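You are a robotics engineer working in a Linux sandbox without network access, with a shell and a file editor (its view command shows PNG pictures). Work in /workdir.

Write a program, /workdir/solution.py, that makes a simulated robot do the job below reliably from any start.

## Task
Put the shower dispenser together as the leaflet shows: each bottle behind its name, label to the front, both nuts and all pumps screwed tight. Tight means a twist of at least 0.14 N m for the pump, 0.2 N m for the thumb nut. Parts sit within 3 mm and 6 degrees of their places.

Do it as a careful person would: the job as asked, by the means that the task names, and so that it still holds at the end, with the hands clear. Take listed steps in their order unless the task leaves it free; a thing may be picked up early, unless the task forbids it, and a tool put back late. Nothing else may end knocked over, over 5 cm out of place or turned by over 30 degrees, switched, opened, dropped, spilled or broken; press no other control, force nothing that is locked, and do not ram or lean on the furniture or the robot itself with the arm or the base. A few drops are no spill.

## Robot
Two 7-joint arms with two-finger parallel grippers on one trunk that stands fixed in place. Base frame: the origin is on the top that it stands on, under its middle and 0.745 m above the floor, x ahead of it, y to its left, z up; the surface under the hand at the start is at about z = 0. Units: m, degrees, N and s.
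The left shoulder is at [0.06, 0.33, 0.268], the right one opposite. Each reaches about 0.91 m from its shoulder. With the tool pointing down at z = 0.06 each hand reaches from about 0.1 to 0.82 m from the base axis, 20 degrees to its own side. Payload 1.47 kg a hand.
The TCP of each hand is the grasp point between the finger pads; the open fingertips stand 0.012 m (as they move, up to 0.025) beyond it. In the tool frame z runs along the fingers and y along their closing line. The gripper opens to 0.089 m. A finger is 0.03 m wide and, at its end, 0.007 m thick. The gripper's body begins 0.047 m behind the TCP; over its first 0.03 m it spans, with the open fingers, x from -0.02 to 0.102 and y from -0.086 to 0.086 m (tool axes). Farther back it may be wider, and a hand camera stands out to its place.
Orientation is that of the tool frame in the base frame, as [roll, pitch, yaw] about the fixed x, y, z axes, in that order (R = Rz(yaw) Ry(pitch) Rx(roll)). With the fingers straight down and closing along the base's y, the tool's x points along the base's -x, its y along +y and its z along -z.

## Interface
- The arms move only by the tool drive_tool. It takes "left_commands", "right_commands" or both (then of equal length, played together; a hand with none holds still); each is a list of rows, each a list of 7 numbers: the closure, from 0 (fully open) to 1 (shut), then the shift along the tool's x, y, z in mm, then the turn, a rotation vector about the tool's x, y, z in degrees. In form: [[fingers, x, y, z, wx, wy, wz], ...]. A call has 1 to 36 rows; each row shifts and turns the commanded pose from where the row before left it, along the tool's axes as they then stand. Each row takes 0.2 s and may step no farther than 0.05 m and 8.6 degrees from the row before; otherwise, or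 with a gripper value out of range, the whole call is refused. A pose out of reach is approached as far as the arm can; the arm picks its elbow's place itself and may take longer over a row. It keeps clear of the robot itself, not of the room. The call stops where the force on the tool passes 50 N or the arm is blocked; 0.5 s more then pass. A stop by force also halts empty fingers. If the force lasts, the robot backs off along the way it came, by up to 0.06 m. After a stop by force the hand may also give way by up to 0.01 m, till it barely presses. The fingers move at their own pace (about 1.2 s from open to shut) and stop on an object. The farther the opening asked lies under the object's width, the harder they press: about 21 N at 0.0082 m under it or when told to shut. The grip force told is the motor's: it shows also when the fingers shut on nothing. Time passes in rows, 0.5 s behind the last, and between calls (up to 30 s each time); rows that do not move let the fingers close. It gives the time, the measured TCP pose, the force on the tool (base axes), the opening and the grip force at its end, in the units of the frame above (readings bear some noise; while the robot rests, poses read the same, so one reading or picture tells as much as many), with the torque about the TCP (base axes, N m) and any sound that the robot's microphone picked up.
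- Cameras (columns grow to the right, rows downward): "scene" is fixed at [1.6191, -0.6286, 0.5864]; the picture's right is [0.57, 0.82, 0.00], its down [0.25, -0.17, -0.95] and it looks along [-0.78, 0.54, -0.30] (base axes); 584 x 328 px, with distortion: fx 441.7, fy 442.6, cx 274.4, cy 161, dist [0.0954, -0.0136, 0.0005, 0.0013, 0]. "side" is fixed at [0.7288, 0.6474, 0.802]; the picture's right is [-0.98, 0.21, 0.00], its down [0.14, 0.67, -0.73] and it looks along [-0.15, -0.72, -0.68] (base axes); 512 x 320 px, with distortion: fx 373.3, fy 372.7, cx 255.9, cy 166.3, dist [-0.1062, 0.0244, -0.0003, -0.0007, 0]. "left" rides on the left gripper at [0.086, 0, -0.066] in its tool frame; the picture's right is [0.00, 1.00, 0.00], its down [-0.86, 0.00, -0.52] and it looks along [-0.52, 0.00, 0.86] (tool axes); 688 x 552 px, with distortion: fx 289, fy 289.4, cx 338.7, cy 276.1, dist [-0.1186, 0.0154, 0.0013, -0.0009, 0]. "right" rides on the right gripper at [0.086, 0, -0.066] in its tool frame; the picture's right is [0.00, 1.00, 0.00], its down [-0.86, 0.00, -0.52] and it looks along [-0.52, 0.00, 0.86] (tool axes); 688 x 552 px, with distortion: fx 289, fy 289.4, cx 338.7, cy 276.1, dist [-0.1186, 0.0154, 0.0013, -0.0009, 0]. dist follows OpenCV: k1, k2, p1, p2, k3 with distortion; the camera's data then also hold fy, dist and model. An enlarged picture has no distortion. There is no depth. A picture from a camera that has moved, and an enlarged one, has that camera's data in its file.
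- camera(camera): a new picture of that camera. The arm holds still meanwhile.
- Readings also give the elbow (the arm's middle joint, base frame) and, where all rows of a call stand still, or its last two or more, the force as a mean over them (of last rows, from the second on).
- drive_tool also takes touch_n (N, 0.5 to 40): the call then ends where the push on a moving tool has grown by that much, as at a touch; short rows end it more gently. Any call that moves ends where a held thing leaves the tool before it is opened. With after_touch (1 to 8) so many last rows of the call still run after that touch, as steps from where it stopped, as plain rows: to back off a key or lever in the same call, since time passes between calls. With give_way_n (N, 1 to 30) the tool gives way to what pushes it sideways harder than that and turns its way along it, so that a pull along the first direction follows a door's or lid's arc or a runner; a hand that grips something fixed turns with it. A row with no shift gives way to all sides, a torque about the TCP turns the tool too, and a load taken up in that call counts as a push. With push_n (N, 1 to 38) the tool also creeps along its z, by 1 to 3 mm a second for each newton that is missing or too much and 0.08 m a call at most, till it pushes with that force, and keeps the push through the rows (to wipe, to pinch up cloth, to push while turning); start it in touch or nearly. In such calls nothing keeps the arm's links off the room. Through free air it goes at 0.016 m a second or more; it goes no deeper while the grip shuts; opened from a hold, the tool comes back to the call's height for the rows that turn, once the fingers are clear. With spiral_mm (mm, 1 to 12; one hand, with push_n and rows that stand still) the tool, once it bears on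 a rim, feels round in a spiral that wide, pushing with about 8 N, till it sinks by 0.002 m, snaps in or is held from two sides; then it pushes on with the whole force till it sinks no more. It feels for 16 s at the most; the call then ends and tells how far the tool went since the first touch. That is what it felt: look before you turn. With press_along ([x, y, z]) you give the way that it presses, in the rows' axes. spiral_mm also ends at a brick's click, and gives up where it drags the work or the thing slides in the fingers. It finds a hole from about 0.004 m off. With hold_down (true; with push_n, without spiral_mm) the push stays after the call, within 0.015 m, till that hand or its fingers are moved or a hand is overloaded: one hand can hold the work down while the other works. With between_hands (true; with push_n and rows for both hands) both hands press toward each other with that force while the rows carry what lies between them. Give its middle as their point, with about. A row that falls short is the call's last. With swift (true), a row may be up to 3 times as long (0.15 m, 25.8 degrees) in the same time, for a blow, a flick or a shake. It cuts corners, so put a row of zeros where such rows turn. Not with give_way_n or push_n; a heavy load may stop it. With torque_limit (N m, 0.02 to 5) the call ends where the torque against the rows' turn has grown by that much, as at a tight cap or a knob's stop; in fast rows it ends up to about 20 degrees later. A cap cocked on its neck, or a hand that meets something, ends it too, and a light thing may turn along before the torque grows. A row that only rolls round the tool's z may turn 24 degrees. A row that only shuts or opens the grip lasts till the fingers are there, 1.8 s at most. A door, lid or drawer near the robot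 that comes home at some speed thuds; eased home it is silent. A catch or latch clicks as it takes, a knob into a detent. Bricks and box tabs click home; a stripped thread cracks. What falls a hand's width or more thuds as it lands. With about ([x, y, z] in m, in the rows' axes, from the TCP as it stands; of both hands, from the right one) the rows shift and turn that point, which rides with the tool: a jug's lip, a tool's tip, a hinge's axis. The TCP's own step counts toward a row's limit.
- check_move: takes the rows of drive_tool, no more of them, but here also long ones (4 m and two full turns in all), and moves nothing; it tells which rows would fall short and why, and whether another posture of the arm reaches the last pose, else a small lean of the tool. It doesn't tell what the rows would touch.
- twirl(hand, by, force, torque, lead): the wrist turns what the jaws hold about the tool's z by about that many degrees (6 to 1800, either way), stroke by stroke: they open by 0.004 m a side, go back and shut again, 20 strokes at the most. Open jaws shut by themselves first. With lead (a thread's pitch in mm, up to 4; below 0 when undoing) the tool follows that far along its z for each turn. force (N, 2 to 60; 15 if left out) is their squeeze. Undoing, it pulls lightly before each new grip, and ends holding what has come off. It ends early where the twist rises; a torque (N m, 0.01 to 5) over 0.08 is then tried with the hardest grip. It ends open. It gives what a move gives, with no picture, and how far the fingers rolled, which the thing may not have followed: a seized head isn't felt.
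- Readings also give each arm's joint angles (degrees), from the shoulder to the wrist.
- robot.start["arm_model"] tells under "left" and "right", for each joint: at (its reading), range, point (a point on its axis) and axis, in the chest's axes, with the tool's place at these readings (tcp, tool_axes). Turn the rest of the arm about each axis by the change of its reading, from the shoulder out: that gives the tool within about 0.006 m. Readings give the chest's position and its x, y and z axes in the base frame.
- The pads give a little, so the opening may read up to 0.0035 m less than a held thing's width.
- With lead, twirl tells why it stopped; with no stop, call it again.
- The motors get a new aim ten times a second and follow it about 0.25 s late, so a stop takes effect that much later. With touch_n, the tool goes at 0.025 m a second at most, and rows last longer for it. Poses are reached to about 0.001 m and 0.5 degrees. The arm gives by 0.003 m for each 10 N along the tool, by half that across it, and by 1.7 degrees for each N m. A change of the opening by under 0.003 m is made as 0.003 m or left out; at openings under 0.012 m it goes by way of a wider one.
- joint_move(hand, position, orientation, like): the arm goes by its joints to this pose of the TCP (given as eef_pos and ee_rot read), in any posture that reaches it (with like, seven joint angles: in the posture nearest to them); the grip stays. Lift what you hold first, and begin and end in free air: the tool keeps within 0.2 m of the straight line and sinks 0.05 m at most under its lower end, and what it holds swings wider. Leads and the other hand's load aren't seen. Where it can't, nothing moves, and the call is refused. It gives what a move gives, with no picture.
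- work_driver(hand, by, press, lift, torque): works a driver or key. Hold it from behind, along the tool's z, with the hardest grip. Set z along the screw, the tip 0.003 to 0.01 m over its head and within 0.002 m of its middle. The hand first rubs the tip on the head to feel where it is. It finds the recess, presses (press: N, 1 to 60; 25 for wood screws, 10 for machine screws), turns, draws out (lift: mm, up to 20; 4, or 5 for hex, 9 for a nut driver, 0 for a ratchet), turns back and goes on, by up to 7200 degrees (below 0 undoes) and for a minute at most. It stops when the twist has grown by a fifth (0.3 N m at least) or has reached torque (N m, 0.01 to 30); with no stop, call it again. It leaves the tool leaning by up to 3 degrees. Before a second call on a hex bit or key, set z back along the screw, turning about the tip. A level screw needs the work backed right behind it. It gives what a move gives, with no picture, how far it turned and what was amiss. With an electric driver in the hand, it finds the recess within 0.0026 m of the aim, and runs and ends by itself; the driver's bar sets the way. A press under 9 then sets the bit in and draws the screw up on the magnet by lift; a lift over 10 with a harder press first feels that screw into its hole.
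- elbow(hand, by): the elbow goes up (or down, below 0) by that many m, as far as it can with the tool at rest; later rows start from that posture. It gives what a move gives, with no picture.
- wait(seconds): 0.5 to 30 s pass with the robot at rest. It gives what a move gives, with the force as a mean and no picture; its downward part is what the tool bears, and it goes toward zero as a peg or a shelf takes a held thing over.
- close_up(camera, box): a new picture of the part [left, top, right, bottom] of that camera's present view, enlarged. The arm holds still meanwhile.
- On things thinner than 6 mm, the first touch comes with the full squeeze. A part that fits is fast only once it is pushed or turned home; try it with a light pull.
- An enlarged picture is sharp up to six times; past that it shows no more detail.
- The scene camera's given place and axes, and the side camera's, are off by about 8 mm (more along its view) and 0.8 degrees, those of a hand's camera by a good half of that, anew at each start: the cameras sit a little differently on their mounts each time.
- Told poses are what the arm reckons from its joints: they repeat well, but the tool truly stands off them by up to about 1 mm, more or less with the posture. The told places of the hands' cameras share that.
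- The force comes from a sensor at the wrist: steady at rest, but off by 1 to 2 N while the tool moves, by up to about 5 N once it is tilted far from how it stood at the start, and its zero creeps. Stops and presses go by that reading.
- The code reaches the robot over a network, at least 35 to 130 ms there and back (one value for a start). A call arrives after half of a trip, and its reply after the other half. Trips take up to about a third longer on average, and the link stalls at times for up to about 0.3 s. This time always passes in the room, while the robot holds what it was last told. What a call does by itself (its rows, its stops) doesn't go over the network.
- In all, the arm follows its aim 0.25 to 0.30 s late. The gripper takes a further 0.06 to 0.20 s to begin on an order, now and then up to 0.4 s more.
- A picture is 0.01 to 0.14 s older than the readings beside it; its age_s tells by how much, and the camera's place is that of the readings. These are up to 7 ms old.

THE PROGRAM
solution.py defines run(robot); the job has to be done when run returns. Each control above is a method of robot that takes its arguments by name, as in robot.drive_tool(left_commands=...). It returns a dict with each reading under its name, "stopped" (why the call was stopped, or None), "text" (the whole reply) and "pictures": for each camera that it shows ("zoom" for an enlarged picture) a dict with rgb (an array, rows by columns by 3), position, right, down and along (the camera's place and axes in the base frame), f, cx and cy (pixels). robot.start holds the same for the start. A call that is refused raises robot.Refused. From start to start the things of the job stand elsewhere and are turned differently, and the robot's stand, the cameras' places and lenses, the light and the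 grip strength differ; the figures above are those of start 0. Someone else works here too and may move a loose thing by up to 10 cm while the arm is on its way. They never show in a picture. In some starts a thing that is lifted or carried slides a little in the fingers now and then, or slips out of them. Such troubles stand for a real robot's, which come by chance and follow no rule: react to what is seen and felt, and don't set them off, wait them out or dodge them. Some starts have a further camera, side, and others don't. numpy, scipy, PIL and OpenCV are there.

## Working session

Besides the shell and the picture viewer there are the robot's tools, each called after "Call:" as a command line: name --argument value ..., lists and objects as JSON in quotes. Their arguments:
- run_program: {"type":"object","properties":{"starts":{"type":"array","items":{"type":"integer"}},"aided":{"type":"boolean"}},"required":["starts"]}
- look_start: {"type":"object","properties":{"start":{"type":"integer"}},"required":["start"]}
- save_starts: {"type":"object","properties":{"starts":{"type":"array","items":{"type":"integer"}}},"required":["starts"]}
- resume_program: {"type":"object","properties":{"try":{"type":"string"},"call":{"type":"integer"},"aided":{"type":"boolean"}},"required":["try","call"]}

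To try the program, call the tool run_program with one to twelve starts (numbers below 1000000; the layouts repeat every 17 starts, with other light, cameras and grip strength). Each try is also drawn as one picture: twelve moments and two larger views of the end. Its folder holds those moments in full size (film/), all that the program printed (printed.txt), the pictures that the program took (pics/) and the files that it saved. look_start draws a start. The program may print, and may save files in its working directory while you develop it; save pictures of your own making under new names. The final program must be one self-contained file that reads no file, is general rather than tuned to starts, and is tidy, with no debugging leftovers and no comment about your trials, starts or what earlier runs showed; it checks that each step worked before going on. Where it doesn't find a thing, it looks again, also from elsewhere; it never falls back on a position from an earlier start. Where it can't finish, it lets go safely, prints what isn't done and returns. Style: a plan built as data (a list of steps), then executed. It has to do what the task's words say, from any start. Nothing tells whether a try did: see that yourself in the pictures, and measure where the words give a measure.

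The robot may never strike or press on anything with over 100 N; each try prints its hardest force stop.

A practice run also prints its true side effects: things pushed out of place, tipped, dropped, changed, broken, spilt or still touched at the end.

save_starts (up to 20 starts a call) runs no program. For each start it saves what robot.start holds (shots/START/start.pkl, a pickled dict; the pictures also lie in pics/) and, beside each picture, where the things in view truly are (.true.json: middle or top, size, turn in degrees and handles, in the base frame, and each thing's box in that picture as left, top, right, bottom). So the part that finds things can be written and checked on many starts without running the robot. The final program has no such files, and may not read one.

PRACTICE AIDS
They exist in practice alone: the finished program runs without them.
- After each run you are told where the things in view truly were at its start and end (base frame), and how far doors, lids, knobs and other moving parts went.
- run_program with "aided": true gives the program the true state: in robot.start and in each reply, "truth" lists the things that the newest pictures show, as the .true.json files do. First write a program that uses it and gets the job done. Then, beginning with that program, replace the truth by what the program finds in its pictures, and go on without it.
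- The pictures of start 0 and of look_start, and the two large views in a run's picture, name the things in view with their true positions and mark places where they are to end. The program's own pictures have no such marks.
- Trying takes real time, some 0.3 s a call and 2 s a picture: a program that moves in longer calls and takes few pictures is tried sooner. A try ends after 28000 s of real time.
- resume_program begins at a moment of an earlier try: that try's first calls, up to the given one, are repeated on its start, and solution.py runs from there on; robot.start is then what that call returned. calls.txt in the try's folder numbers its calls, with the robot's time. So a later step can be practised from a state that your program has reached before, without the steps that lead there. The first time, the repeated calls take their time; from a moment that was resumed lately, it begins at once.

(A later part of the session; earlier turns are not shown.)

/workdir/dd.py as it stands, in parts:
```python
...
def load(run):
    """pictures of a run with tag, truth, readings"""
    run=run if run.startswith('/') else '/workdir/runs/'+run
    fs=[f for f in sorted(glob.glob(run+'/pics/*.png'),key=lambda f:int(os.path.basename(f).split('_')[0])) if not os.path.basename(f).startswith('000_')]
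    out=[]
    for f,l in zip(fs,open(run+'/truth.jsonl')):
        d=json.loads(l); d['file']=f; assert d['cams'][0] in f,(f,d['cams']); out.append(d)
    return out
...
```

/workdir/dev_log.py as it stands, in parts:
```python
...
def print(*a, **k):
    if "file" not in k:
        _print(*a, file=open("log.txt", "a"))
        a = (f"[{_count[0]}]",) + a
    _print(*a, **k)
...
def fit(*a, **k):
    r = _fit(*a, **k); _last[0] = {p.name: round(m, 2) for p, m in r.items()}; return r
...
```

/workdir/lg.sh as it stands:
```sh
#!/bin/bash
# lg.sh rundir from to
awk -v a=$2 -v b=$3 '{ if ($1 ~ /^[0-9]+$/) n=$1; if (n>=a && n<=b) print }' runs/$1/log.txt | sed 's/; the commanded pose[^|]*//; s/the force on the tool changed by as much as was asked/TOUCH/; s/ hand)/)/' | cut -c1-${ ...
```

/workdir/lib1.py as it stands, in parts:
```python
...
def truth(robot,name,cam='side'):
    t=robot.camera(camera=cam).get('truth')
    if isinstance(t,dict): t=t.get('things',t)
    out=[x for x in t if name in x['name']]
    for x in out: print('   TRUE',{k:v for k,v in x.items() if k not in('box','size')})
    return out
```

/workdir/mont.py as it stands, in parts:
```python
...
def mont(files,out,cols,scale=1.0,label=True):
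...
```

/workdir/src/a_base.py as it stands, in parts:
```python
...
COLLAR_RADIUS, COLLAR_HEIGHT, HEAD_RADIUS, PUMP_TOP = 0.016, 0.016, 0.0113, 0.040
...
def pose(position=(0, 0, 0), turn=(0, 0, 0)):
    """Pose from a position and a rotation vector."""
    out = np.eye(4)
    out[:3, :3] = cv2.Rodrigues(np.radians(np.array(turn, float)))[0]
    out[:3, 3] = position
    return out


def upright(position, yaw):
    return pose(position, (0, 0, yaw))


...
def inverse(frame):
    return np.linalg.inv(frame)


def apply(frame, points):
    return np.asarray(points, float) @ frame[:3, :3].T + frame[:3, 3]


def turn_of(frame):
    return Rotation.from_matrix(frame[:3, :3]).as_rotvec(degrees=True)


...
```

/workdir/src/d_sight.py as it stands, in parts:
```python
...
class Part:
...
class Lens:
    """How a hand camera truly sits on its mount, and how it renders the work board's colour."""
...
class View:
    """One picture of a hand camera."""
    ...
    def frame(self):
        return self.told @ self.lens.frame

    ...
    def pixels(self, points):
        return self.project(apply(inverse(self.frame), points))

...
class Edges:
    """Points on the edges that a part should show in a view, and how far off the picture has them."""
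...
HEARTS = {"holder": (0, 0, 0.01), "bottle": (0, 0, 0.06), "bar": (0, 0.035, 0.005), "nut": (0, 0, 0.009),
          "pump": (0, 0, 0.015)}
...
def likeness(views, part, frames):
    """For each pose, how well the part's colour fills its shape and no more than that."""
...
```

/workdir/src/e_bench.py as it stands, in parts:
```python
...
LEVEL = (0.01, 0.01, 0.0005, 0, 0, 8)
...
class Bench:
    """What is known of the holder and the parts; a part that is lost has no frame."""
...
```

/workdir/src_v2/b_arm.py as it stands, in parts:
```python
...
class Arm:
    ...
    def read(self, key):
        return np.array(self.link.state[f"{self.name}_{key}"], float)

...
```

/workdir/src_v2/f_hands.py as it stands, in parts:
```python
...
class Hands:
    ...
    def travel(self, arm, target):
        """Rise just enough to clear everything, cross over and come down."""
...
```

```bash
cd /workdir && ./lg.sh 025_start29 1 16 230 | grep -v camera; echo; ./lg.sh 025_start22 113 133 260; echo; ./lg.sh 025_start31 163 183 260; ls runs/025_start29/film | head -20; cat runs/025_start20/* | head -5; ls -la runs/025_start20
```

```text
1 3 l drive 13 {'swift': 1.0} [0.2795, 0.2996, 0.4201] [179.9, -0.2, -7.8] F [0.3, -0.1, 0.0] M [0.02, 0.04, 0.0] op 0.0887 0.1 j [2, 3, 2, -3] 
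2 6 r drive 9 {'swift': 1.0} [0.3913, -0.0181, 0.3202] [-179.9, 0.1, 178.3] F [0.1, -0.3, -0.2] M [0.04, 0.01, 0.0] op 0.0887 0.0 j [100, -53, -7, -129] 
3 8 r joint 0  [0.3911, -0.0182, 0.3199] [-179.9, 0.1, 178.4] F [-0.2, -0.1, -0.1] M [0.02, -0.02, 0.0] op 0.0887 0.0 j [53, -9, -1, -134] 
5 10 r drive 9 {'swift': 1.0} [0.4132, 0.0001, 0.3202] [-179.9, 0.1, 88.1] F [-0.2, -0.1, -0.1] M [0.02, -0.03, -0.01] op 0.0887 0.0 j [49, -6, 0, -45] 
7 12 r drive 9 {'swift': 1.0} [0.432, -0.021, 0.3201] [-179.8, 0.2, -5.5] F [-0.2, 0.4, -0.1] M [-0.06, -0.03, -0.01] op 0.0887 0.0 j [46, -6, 0, 45] 
9 15 r drive 9 {'swift': 1.0} [0.4105, -0.04, 0.3199] [-179.7, 0.1, -95.4] F [-0.1, 0.3, -0.1] M [-0.03, -0.01, 0.0] op 0.0887 0.1 j [43, -3, 0, 135] 
11 17 r drive 10 {'swift': 1.0} [0.2997, -0.4198, 0.4003] [179.8, -0.2, -20.6] F [0.3, 0.1, -0.1] M [-0.01, 0.04, -0.01] op 0.0887 0.1 j [48, -31, -28, 40] 
12 19 r joint 0  [0.3002, -0.4196, 0.4] [179.8, -0.2, -20.7] F [-0.2, 0.3, -0.1] M [-0.03, -0.02, 0.0] op 0.0887 0.1 j [-20, 0, 0, 1] 
13 22 l drive 10 {'swift': 1.0} [0.4082, 0.0999, 0.3203] [180.0, 0.0, 101.5] F [-0.1, 0.1, 0.0] M [-0.02, 0.0, 0.0] op 0.0887 0.0 j [-30, 53, 18, 119] 
14 24 l joint 0  [0.4085, 0.0996, 0.32] [179.9, 0.0, 101.5] F [0.5, -0.2, 0.1] M [0.03, 0.07, 0.02] op 0.0887 0.0 j [24, 9, 2, 134] 
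16 26 l drive 9 {'swift': 1.0} [0.4307, 0.0837, 0.3205] [-179.8, 0.1, 11.4] F [0.0, 0.0, 0.4] M [0.0, 0.0, 0.0] op 0.0887 0.1 j [29, 4, 0, 45] 

113 202 l drive 4  [0.6489, 0.2607, 0.0655] [-179.9, 0.3, -41.5] F [-0.3, 0.3, -0.3] M [-0.05, -0.05, 0.0] op 0.0255 28.3 j [12, -7, 5, -38] 
114 207 l drive 21  [0.5131, -0.0509, 0.1962] [-180.0, 0.2, -40.0] F [-0.3, 0.4, -0.4] M [-0.07, -0.04, 0.0] op 0.0255 28.0 j [39, 1, -1, 0] 
115 camera left look_at_load<seat
  # in_fingers thumb nut 1 None {'thumb nut 1': 0.08} [-0.4, -0.4, 0.7, 0.1, -0.1, 0.0]
  # follow_holder holder None {'holder': 0.95} [0.0, 0.4, -0.0, 0.0, -0.0, 0.0]
116 209 l drive 4  [0.5144, -0.0502, 0.1789] [-180.0, 0.2, -40.0] F [-0.2, 0.5, -0.4] M [-0.08, -0.03, 0.01] op 0.0255 28.0 j [39, 1, -1, 0] 
117 211 l drive 7 {'touch_n': 3.0} [0.5142, -0.0511, 0.1644] [-180.0, 0.2, -40.1] F [0.2, 0.0, 0.5] M [-0.04, 0.0, -0.02] op 0.0255 28.5 j [39, 1, -1, 0] stopped in row 7 (left): TOUCH
118 213 l drive 1  [0.5141, -0.051, 0.1643] [-180.0, 0.2, -40.0] F [-0.3, 0.4, 0.3] M [-0.07, -0.05, 0.0] op 0.0365 0.1 j [39, 1, -1, 0] 
119 214 l drive 4  [0.5151, -0.0503, 0.2249] [-180.0, 0.2, -40.0] F [-0.4, 0.4, 0.1] M [-0.06, -0.07, 0.0] op 0.0365 0.2 j [39, 2, -1, 0] 
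120 camera left check<fit_part
  # follow_holder holder None {'holder': 0.96} [0.0, -0.1, -0.0, 0.0, -0.0, -0.0]
  # recheck thumb nut 1 0.88 {'thumb nut 1': 0.88} [0.0, -0.6, -0.3, 0.0, -0.0, 0.0]
  # STEP screw thumb nut 1 tight
121 218 l drive 11 {'swift': 1.0} [0.5152, -0.0518, 0.2204] [-179.7, -0.2, 95.0] F [-0.4, 0.1, 0.0] M [-0.03, -0.05, 0.0] op 0.0365 0.2 j [53, -16, 8, 130] 
122 camera left screw<go
  # recheck thumb nut 1 0.4 {'thumb nut 1': 0.4} [0.9, 0.2, 0.0, 0.0, -0.0, 0.0]
screw thumb nut 1 tight: thumb nut 1 is not seen on its thread
123 220 l drive 5  [0.5154, -0.0512, 0.2795] [-179.7, -0.2, 95.0] F [0.0, 0.3, -0.2] M [-0.05, -0.01, -0.01] op 0.0365 0.0 j [52, -16, 7, 131] 
  # STEP screw thumb nut 1 tight
124 223 l drive 11 {'swift': 1.0} [0.281, 0.3001, 0.4196] [-179.9, 0.0, -7.7] F [-0.3, -0.4, 0.0] M [0.04, -0.05, 0.0] op 0.0365 0.0 j [58, -22, -19, 30] 
125 227 r drive 14 {'swift': 1.0} [0.4485, -0.0354, 0.3193] [180.0, 0.0, 172.4] F [0.4, -0.1, -0.2] M [0.03, 0.06, 0.0] op 0.0889 0.1 j [50, -13, 0, -135] 
126 camera right look_around<search
127 230 r drive 9 {'swift': 1.0} [0.5324, 0.0164, 0.3199] [180.0, 0.1, 81.1] F [0.6, 0.0, -0.2] M [0.01, 0.09, 0.0] op 0.0889 0.0 j [52, -22, 9, -50] 
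128 camera right look_around<search
129 232 r drive 9 {'swift': 1.0} [0.5837, -0.0685, 0.3198] [-180.0, 0.2, -18.4] F [0.8, 0.1, -0.1] M [0.0, 0.11, 0.0] op 0.0889 0.0 j [53, -38, 16, 35] 
130 234 r joint 0  [0.5833, -0.0687, 0.3206] [-180.0, 0.1, -18.6] F [0.5, -0.3, -0.3] M [0.06, 0.07, -0.01] op 0.0889 0.0 j [29, -3, 1, 44] 
131 camera right look_around<search
132 237 r drive 9 {'swift': 1.0} [0.4993, -0.1203, 0.3192] [179.9, 0.1, -109.3] F [0.8, -0.3, -0.3] M [0.07, 0.13, 0.01] op 0.0889 0.1 j [35, -10, 0, 134] 
133 camera right look_around<search
  # find thumb nut 1 True {'thumb nut 1': 0.93} ('at', [-0.2, -123.1, 128.9, -0.0, 0.0, 1.1])

163 331 r drive 10 {'swift': 1.0} [0.3001, -0.4201, 0.401] [180.0, 0.3, -20.5] F [0.2, 0.4, 0.4] M [-0.06, 0.03, 0.01] op 0.0364 0.1 j [-14, -4, -2, 3] 
164 334 l drive 12 {'swift': 1.0} [0.6613, 0.1494, 0.1577] [180.0, 10.1, -40.4] F [-0.3, -0.6, 0.0] M [0.09, -0.03, 0.0] op 0.042 0.0 j [34, -28, 16, -31] 
165 336 l drive 5  [0.6514, 0.1522, 0.2707] [180.0, 10.1, -40.4] F [0.3, -0.4, 0.2] M [0.06, 0.04, 0.0] op 0.042 0.1 j [30, -27, 14, -30] 
166 338 l joint 0  [0.6514, 0.1524, 0.2706] [-179.9, 10.2, -40.4] F [-0.2, -0.1, 0.0] M [0.03, -0.03, 0.01] op 0.042 0.0 j [21, -7, 0, -24] 
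167 340 l drive 6  [0.6615, 0.1491, 0.1127] [179.8, 10.0, -40.4] F [0.2, -0.2, -0.3] M [0.04, 0.03, 0.01] op 0.042 0.1 j [22, -6, 0, -23] 
168 camera left take<fit_part
  # recheck thumb nut 2 0.94 {'thumb nut 2': 0.94} [0.3, 0.6, -0.0, -0.0, -0.0, -0.2]
169 341 l drive 2  [0.6569, 0.1538, 0.0736] [179.8, 10.0, -40.4] F [0.2, -0.2, -0.1] M [0.02, 0.03, 0.01] op 0.042 0.0 j [21, -6, 0, -23] 
170 344 l drive 9 {'touch_n': 5.0} [0.6517, 0.157, 0.0393] [179.8, 10.0, -40.4] F [0.3, -0.1, -0.1] M [0.02, 0.05, 0.01] op 0.042 0.1 j [21, -5, 0, -23] 
171 346 l drive 1  [0.6519, 0.1574, 0.0392] [-179.9, 9.9, -40.8] F [0.2, -0.3, 0.1] M [0.03, 0.03, 0.01] op 0.0 22.7 j [21, -5, 0, -23] 
set thumb nut 2 on its thread: the fingers did not close on the thumb nut 2
172 347 l drive 1  [0.6519, 0.1574, 0.0391] [-179.9, 9.9, -40.8] F [0.3, -0.3, 0.1] M [0.03, 0.04, 0.01] op 0.014 0.0 j [21, -5, 0, -23] 
173 349 l drive 5  [0.6593, 0.1508, 0.0981] [-179.9, 9.9, -40.8] F [0.2, -0.4, -0.1] M [0.06, 0.04, 0.02] op 0.014 0.1 j [21, -5, 0, -23] 
  # STEP set thumb nut 2 on its thread
174 352 l drive 10 {'swift': 1.0} [0.5881, 0.1263, 0.3194] [180.0, 0.1, -156.2] F [0.2, -0.1, 0.0] M [0.01, 0.05, 0.01] op 0.0888 0.0 j [9, 15, -5, -132] 
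175 camera left look_around<search
176 355 l drive 9 {'swift': 1.0} [0.6558, 0.1087, 0.32] [-179.8, 0.2, -65.2] F [0.2, 0.1, 0.1] M [-0.01, 0.04, 0.0] op 0.0888 0.1 j [19, 2, -2, -44] 
177 camera left look_around<search
178 357 l drive 9 {'swift': 1.0} [0.682, 0.2001, 0.3198] [179.8, 0.1, 33.1] F [-0.1, -0.4, 0.1] M [0.08, 0.0, 0.01] op 0.0888 0.1 j [20, -16, 10, 41] 
179 camera left look_around<search
180 360 l drive 9 {'swift': 1.0} [0.6158, 0.2214, 0.3194] [179.9, 0.2, 123.9] F [0.2, 0.2, 0.2] M [-0.02, 0.04, 0.0] op 0.0888 0.1 j [35, -31, 10, 129] 
181 362 l joint 0  [0.616, 0.2209, 0.3193] [179.9, 0.3, 123.8] F [0.0, -0.1, -0.1] M [0.02, 0.02, 0.0] op 0.0888 0.1 j [17, -7, 2, 134] 
182 camera left look_around<search
  # find thumb nut 2 True {'thumb nut 2': 0.5} ('at', [66.4, 206.0, 0.1, 0.0, 0.0, -1.4])
183 364 l drive 5 {'swift': 1.0} [0.5471, 0.2372, 0.3198] [179.9, -0.2, 124.4] F [0.4, 0.0, 0.3] M [0.02, 0.07, 0.0] op 0.0888 0.1 j [18, -7, 0, 135] 
00_0s.png
01_38s.png
02_65s.png
03_101s.png
04_165s.png
05_210s.png
06_295s.png
07_368s.png
08_506s.png
09_696s.png
10_774s.png
11_864s.png
  # STEP find the holder
1 4 l drive 14 {'swift': 1.0} [0.28, 0.2996, 0.4202] [-179.8, 0.1, -7.8] F [-0.2, 0.0, 0.4] M [0.0, -0.03, 0.0] op 0.0888 0.1 j [-19, 13, 10, -16] 
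2 6 r drive 6 {'swift': 1.0} [0.4983, -0.0775, 0.3193] [-179.8, 0.1, 165.0] F [-0.1, 0.3, 0.3] M [-0.06, -0.01, -0.02] op 0.0888 0.1 j [61, -33, 3, -137] 
3 7 r joint 0  [0.4983, -0.0779, 0.3193] [-179.8, 0.2, 165.1] F [-0.2, 0.1, 0.2] M [-0.01, -0.03, 0.0] op 0.0888 0.1 j [35, -6, 0, -135] 
4 camera right look_around<find_holder
total 176
drwxr-xr-x  4 agent agent  4096 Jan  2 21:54 .
drwxr-xr-x 56 agent agent  4096 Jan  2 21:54 ..
drwxr-xr-x  2 agent agent  4096 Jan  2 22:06 .link
-rw-r--r--  1 agent agent  6150 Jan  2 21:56 log.txt
drwxr-xr-x  2 agent agent  4096 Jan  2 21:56 pics
-rw-r--r--  1 agent agent     0 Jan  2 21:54 printed.txt
-rw-r--r--  1 agent agent 77081 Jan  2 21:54 solution.py
-rw-r--r--  1 agent agent 72997 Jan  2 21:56 truth.jsonlcat: runs/025_start20/pics: Is a directory
```

```bash
cd /workdir && python3 - <<'EOF'
import json,glob,numpy as np,re
for n in range(17):
    for f in glob.glob(f'shots/{n}/pics/*scene*.true.json'):
        for t in json.load(open(f))['things']:
            if 'leaflet' in t['name']:
                c=np.array(t['centre'][:2]); a=np.radians(t['yaw']); u=np.array([np.cos(a),np.sin(a)]); v=np.array([-u[1],u[0]])
                P=np.array([c+u*s*t['size'][0]/2+v*w*t['size'][1]/2 for s in np.linspace(-1,1,21) for w in (-1,1)])
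                out=[]
                for sh in ((.06,.33),(.06,-.33)):
                    d=P-sh; i=np.argmin(np.hypot(*d.T)); out.append((round(float(np.hypot(*d[i])),3),int(np.degrees(np.arctan2(d[i,1],d[i,0])))))
                print(n,t['centre'],t['size'],t['yaw'],out)
for r in sorted(glob.glob('runs/02[05]_*/log.txt')):
    J={'l':[],'r':[]}
    for l in open(r):
        m=re.match(r'(\d+) \d+ ([lr]) .* j \[(-?\d+), (-?\d+)',l)
        if m: J[m[2]].append((int(m[3]),int(m[1])))
    print(r,{k:(sorted(v)[:3],max(v)) for k,v in J.items() if v})
EOF
```

```text
0 [0.235, 0.001, 0.133] [0.42, 0.193, 0.265] 105.0 [(0.154, -79), (0.171, 37)]
1 [0.271, 0.178, 0.133] [0.42, 0.193, 0.265] 98.0 [(0.092, 13), (0.321, 63)]
2 [0.233, 0.099, 0.133] [0.42, 0.193, 0.265] 89.0 [(0.082, -13), (0.232, 71)]
3 [0.22, -0.016, 0.133] [0.42, 0.193, 0.265] 84.0 [(0.153, -55), (0.123, 69)]
4 [0.223, 0.019, 0.133] [0.42, 0.193, 0.265] 86.0 [(0.125, -49), (0.155, 70)]
5 [0.261, 0.136, 0.133] [0.42, 0.193, 0.265] 94.0 [(0.091, 5), (0.277, 64)]
6 [0.269, 0.297, 0.133] [0.42, 0.193, 0.265] 67.0 [(0.109, -18), (0.451, 61)]
7 [0.204, 0.009, 0.133] [0.42, 0.193, 0.265] 92.0 [(0.121, -70), (0.137, 66)]
8 [0.218, 0.013, 0.133] [0.42, 0.193, 0.265] 94.0 [(0.124, -67), (0.148, 58)]
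9 [0.197, 0.035, 0.133] [0.42, 0.193, 0.265] 94.0 [(0.096, -74), (0.159, 69)]
10 [0.193, 0.028, 0.133] [0.42, 0.193, 0.265] 82.0 [(0.105, -50), (0.164, 87)]
11 [0.259, 0.072, 0.133] [0.42, 0.193, 0.265] 99.0 [(0.097, -42), (0.226, 52)]
12 [0.305, 0.327, 0.133] [0.42, 0.193, 0.265] 42.0 [(0.07, -55), (0.471, 70)]
13 [0.238, 0.081, 0.133] [0.42, 0.193, 0.265] 83.0 [(0.112, -14), (0.222, 75)]
14 [0.226, 0.042, 0.133] [0.42, 0.193, 0.265] 95.0 [(0.101, -59), (0.178, 60)]
15 [0.271, -0.186, 0.076] [0.42, 0.193, 0.265] 135.0 [(0.327, -66), (0.155, 43)]
16 [0.229, -0.043, 0.133] [0.42, 0.193, 0.265] 86.0 [(0.179, -60), (0.102, 55)]
runs/020_start0/log.txt {'l': ([(-20, 30), (-11, 362), (-10, 358)], (62, 19)), 'r': ([(-20, 12), (7, 68), (7, 69)], (86, 2))}
runs/020_start6/log.txt {'l': ([(-11, 26), (-10, 393), (-4, 29)], (66, 65)), 'r': ([(-30, 30), (-27, 46), (-19, 93)], (84, 35))}
runs/025_start20/log.txt {'l': ([(-89, 13), (-19, 1), (7, 28)], (34, 32)), 'r': ([(-20, 12), (-8, 44), (-7, 46)], (61, 2))}
runs/025_start21/log.txt {'l': ([(-11, 358), (-11, 359), (-8, 13)], (45, 178)), 'r': ([(-32, 48), (-23, 104), (-20, 12)], (65, 258))}
runs/025_start22/log.txt {'l': ([(-23, 367), (-23, 368), (-18, 362)], (132, 177)), 'r': ([(-34, 32), (-34, 33), (-24, 35)], (57, 6))}
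runs/025_start23/log.txt {'l': ([(-15, 30), (-14, 85), (-10, 441)], (65, 86)), 'r': ([(-41, 31), (-28, 47), (-20, 12)], (119, 2))}
runs/025_start24/log.txt {'l': ([(-7, 13), (0, 22), (3, 24)], (36, 30)), 'r': ([(-38, 31), (-20, 12), (4, 32)], (55, 6))}
runs/025_start25/log.txt {'l': ([(-18, 30), (3, 1), (6, 28)], (54, 19)), 'r': ([(-38, 31), (-20, 12), (-11, 38)], (62, 2))}
runs/025_start26/log.txt {'l': ([(9, 26), (12, 24), (17, 22)], (48, 1)), 'r': ([(-20, 11), (-8, 43), (-5, 45)], (53, 10))}
runs/025_start27/log.txt {'l': ([(-22, 13), (-10, 379), (-9, 271)], (46, 296)), 'r': ([(-43, 31), (-28, 40), (-27, 41)], (65, 2))}
runs/025_start28/log.txt {'l': ([(-14, 374), (-13, 355), (-13, 356)], (52, 90)), 'r': ([(-38, 31), (-20, 12), (-13, 36)], (84, 123))}
runs/025_start29/log.txt {'l': ([(-30, 13), (0, 376), (0, 377)], (54, 122)), 'r': ([(-48, 48), (-41, 32), (-21, 46)], (102, 39))}
runs/025_start30/log.txt {'l': ([(-1, 13), (6, 28), (9, 1)], (35, 32)), 'r': ([(-20, 12), (19, 35), (19, 37)], (84, 2))}
runs/025_start31/log.txt {'l': ([(-15, 381), (-15, 382), (-14, 376)], (42, 229)), 'r': ([(-39, 31), (-20, 12), (-20, 296)], (58, 281))}
```

View /workdir/runs/025_start29/film/01_38s.png

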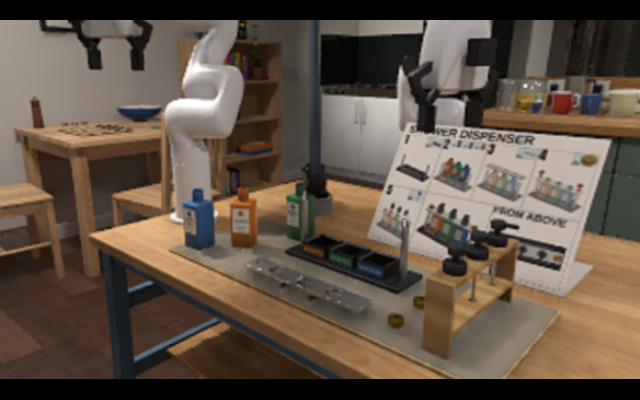

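```bash
cd /workdir && python3 - <<'EOF'
import json
for l in open('/workdir/runs/025_start23/truth.jsonl'):
    d=json.loads(l)
    if d['call'] in (207,217,235,241,246,248,504):
        print(d['call'],d['tag'],[x for x in d['truth'] if 'nut' in x['name']])
EOF
./lg.sh 025_start23 241 250 200 | grep -E "#|camera"; ./lg.sh 025_start23 455 473 400 | grep -E "#"; ls runs/025_start23/pics | sed -n '1,400p' | grep png | tr '\n' ' ' | cut -c1-1500; cat mont.py dd.py
```

```text
207 take<fit_part [{'name': 'thumb nut', 'centre': [0.644, 0.093, 0.017], 'size': [0.025, 0.025, 0.016], 'yaw': 11.0, 'tilt': 0, 'foot_top_z': [0.009, 0.025]}, {'name': 'thumb nut', 'centre': [0.327, -0.047, 0.14], 'size': [0.025, 0.025, 0.016], 'yaw': 83.0, 'tilt': 0, 'foot_top_z': [0.132, 0.148]}]
217 look_around<search [{'name': 'thumb nut', 'centre': [0.668, 0.093, 0.017], 'size': [0.025, 0.025, 0.016], 'yaw': 156.0, 'tilt': 180, 'foot_top_z': [0.009, 0.025]}, {'name': 'thumb nut', 'centre': [0.327, -0.047, 0.14], 'size': [0.025, 0.025, 0.016], 'yaw': 83.0, 'tilt': 0, 'foot_top_z': [0.132, 0.148]}]
235 take<fit_part [{'name': 'thumb nut', 'centre': [0.668, 0.093, 0.017], 'size': [0.025, 0.025, 0.016], 'yaw': 156.0, 'tilt': 180, 'foot_top_z': [0.009, 0.025]}, {'name': 'thumb nut', 'centre': [0.327, -0.047, 0.14], 'size': [0.025, 0.025, 0.016], 'yaw': 83.0, 'tilt': 0, 'foot_top_z': [0.132, 0.148]}]
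241 look_at_load<seat [{'name': 'thumb nut', 'centre': [0.498, 0.126, 0.18], 'size': [0.025, 0.025, 0.016], 'yaw': -107.0, 'tilt': 180, 'foot_top_z': [0.171, 0.188]}, {'name': 'thumb nut', 'centre': [0.327, -0.047, 0.14], 'size': [0.025, 0.025, 0.016], 'yaw': 83.0, 'tilt': 0, 'foot_top_z': [0.132, 0.148]}]
504 look_around<inspect [{'name': 'thumb nut', 'centre': [0.5, 0.126, 0.14], 'size': [0.025, 0.025, 0.016], 'yaw': -112.0, 'tilt': 180, 'foot_top_z': [0.132, 0.148]}, {'name': 'thumb nut', 'centre': [0.327, -0.047, 0.14], 'size': [0.025, 0.025, 0.016], 'yaw': 85.0, 'tilt': 0, 'foot_top_z': [0.132, 0.148]}]
241 camera left look_at_load<seat
  # in_fingers thumb nut 2 None {'thumb nut 2': 0.19} [-0.0, 0.0, 0.0, 0.0, 0.0, -0.0]
  # follow_holder holder None {'holder': 0.93} [-0.5, -0.0, -0.0, 0.0, -0.0, -0.1]
247 camera left check<fit_part
  # follow_holder holder None {'holder': 0.94} [-0.0, 0.1, -0.0, 0.0, -0.0, 0.1]
  # recheck thumb nut 2 0.7 {'thumb nut 2': 0.7} [-1.6, -2.9, -2.0, -0.0, 0.0, 0.0]
  # STEP screw thumb nut 2 tight
  # follow_holder holder None {'holder': 0.97} [-0.3, 0.1, -0.0, 0.0, -0.0, 0.0]
  # recheck pump 3 0.84 {'pump 3': 0.84} [0.5, -0.7, -0.2, -0.0, 0.0, 0.3]
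  # turned 717
  # STEP look the work over
  # follow_holder holder None {'holder': 0.98} [0.1, -0.1, 0.1, -0.0, 0.0, 0.1]
  # STEP look the work over
  # follow_holder holder None {'holder': 0.98} [-0.0, -0.1, 0.1, -0.0, 0.0, 0.0]
  # STEP look the work over
000_left.png 000_right.png 000_scene.png 000_side.png 005_right.png 007_right.png 010_right.png 012_right.png 018_left.png 020_left.png 023_left.png 025_left.png 028_left.png 030_left.png 034_left.png 036_left.png 041_right.png 044_right.png 047_right.png 050_right.png 053_right.png 055_right.png 058_right.png 060_right.png 063_right.png 073_right.png 076_right.png 078_right.png 081_right.png 087_right.png 095_right.png 104_right.png 110_left.png 118_left.png 123_left.png 127_right.png 134_right.png 139_right.png 145_right.png 155_right.png 158_right.png 160_right.png 162_right.png 164_right.png 171_right.png 177_right.png 183_left.png 190_left.png 195_left.png 198_left.png 243_left.png 245_left.png 256_left.png 258_left.png 261_left.png 263_left.png 265_left.png 268_left.png 270_left.png 273_left.png 275_left.png 281_left.png 288_left.png 293_left.png 341_left.png 343_left.png 350_left.png 354_left.png 359_left.png 361_left.png 396_left.png 398_left.png 404_left.png 408_left.png 414_left.png 416_left.png 450_left.png 453_left.png 459_left.png 463_left.png 468_left.png 473_left.png 508_left.png 511_left.png 513_left.png 515_left.png 517_left.png 519_left.png 521_left.png 523_left.png 525_left.png 527_left.png 529_left.png 531_left.png 533_left.png 535_left.png 538_left.png 540_left.png 542_left.png 544_left.png 546_left.png 548_left.png 550_left.png 552_left.png 554_left.png 556_left.png 558_left.png 
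import sys,cv2,numpy as np
def mont(files,out,cols,scale=1.0,label=True):
    ims=[cv2.imread(f) if isinstance(f,str) else f for f in files]
    ims=[cv2.resize(i,None,fx=scale,fy=scale,interpolation=cv2.INTER_AREA if scale<1 else cv2.INTER_CUBIC) for i in ims]
    h=max(i.shape[0] for i in ims);w=max(i.shape[1] for i in ims)
    rows=(len(ims)+cols-1)//cols
    M=np.zeros((rows*h,cols*w,3),np.uint8)
    for k,i in enumerate(ims):
        i=i.copy()
        if label and isinstance(files[k],str): cv2.putText(i,files[k][-34:],(3,12),0,0.4,(0,255,255),1)
        M[k//cols*h:k//cols*h+i.shape[0],k%cols*w:k%cols*w+i.shape[1]]=i
    cv2.imwrite(out,M)
if __name__=='__main__':
    mont(sys.argv[4:],sys.argv[1],int(sys.argv[2]),float(sys.argv[3]))
import json,glob,numpy as np,cv2,os
def load(run):
    """pictures of a run with tag, truth, readings"""
    run=run if run.startswith('/') else '/workdir/runs/'+run
    fs=[f for f in sorted(glob.glob(run+'/pics/*.png'),key=lambda f:int(os.path.basename(f).split('_')[0])) if not os.path.basename(f).startswith('000_')]
    out=[]
    for f,l in zip(fs,open(run+'/truth.jsonl')):
        d=json.loads(l); d['file']=f; assert d['cams'][0] in f,(f,d['cams']); out.append(d)
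    return out
def pic(f):
    d=json.load(open(f[:-4]+'.json')); d['rgb']=cv2.imread(f)[:,:,::-1].copy(); d['file']=f; return d
```

```bash
cd /workdir
cat > vh.py <<'EOF'
"""offline harness: loads sources, rebuilds Views and bench state from saved runs (020+)"""
import re,json,glob,os,sys,types,time,numpy as np,cv2,dd
sys.modules['vhG']=types.ModuleType('vhG'); G=sys.modules['vhG'].__dict__
for f in sorted(glob.glob('/workdir/src/[a-g]_*.py')): exec(compile(open(f).read(),f,'exec'),G)
globals().update({k:v for k,v in G.items() if not k.startswith('__')})
np.set_printoptions(precision=1,suppress=True,linewidth=200)
def true_frame(t):
    c=np.array(t["centre"],float); yaw=t["yaw"]-90; z=t["foot_top_z"][0]
    if t["name"]=="pump": return upright((c[0],c[1],t["foot_top_z"][1]-PUMP_TOP),yaw)@pose((-0.0077,0,0))
    return upright((c[0],c[1],z),yaw)
class FArm: pass
class Run:
    def __init__(s,run):
        s.name=run; s.L={d['call']:d for d in dd.load(run)}; s._v={}
    def view(s,c):
        if c not in s._v:
            d=s.L[c]; h=d['cam']; a=FArm(); st=d['state']; a.lens=Lens(); a.lens.frame=np.array(d['lens'][h][0]); a.lens.board=np.array(d['lens'][h][1])
            a.tool=pose(st[h+'_eef_pos'],Rotation.from_euler('xyz',st[h+'_ee_rot'],degrees=True).as_rotvec(degrees=True)); a.opening=st[h+'_opening']
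            pic=dd.pic(d['file']); v=View(pic,a); v.raw=pic['rgb']; v.tool=a.tool; v.d=d; s._v[c]=v
        return s._v[c]
    def views(s,a,b): return [s.view(c) for c in s.L if a<=c<=b]
    def tagged(s,t): return [c for c,d in s.L.items() if t in d['tag']]
    def bench(s,c):
        d=s.L[c]; b=Bench(); b.pockets=d['pockets']
        for n,f in d['parts'].items(): (b.holder if n=='holder' else b.parts[n]).frame=np.array(f)
        return b
    def truth(s,c,name): return [t for t in s.L[c]['truth'] or [] if t['name'] in name]
def err(f,t):
    d=inverse(t)@f; return np.r_[d[:3,3]*1000,turn_of(d)]
def draw(view,parts,scene=(),scale=2,box=None,reach=3,found=True):
    im=cv2.resize(view.raw[:,:,::-1],None,fx=scale,fy=scale,interpolation=cv2.INTER_CUBIC)
    allp=[]
    for p in parts:
        e=Edges(view,p,scene,reach); allp+=[view.pixels(apply(p.frame,[HEARTS.get(p.kind,(0,0,0))]))[0]]
        for px,n,m,w in zip(e.pixels,e.normals,e.miss,e.weight):
            q=(px+.5)*scale-.5; cv2.circle(im,tuple(int(x) for x in np.round(q*8)),8,(0,255,255),-1,cv2.LINE_AA,3)
            if w>.3 and found:
                q=(px+n*m+.5)*scale-.5; cv2.circle(im,tuple(int(x) for x in np.round(q*8)),6,(0,0,255),-1,cv2.LINE_AA,3)
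    if box and len(allp):
        c=np.clip(np.mean(allp,0)*scale,box//2,np.array(im.shape[1::-1])-box//2).astype(int); im=im[c[1]-box//2:c[1]+box//2,c[0]-box//2:c[0]+box//2]
    return im
EOF
cat > t8.py <<'EOF'
from vh import *
from mont import mont
R=Run('025_start23'); ims=[]
for (a,b) in ((217,224),(226,233),(235,235)):
    V=R.views(a,b); B=R.bench(a); B.parts['thumb nut 2'].frame=None
    for name,f in (('up',pose((.668,.093,.009))),('down',pose((.668,.093,.025),(180,0,0)))):
        p=Part('n','nut','brass',f); m=fit(V,{p:LEVEL},B.known)[p]; print(a,name,round(m,2),round(likeness(V,p,p.frame[None])[0],2),p.frame[:3,3]*1000)
        if a!=217: ims+=[draw(v,[p],B.known,5 if a<235 else 3,200) for v in V]
mont(ims,'v/a.png',5)
EOF
python3 t8.py
```

```text
217 up 0.81 0.84 [666.9  93.8   8.8]
217 down 0.89 0.83 [667.3  94.2  25. ]
226 up 0.89 0.8 [666.9  93.9   8.8]
226 down 0.88 0.79 [667.2  94.3  25.1]
235 up 0.64 0.54 [665.3  91.1   8.9]
235 down 0.88 0.53 [667.6  94.7  25. ]
```

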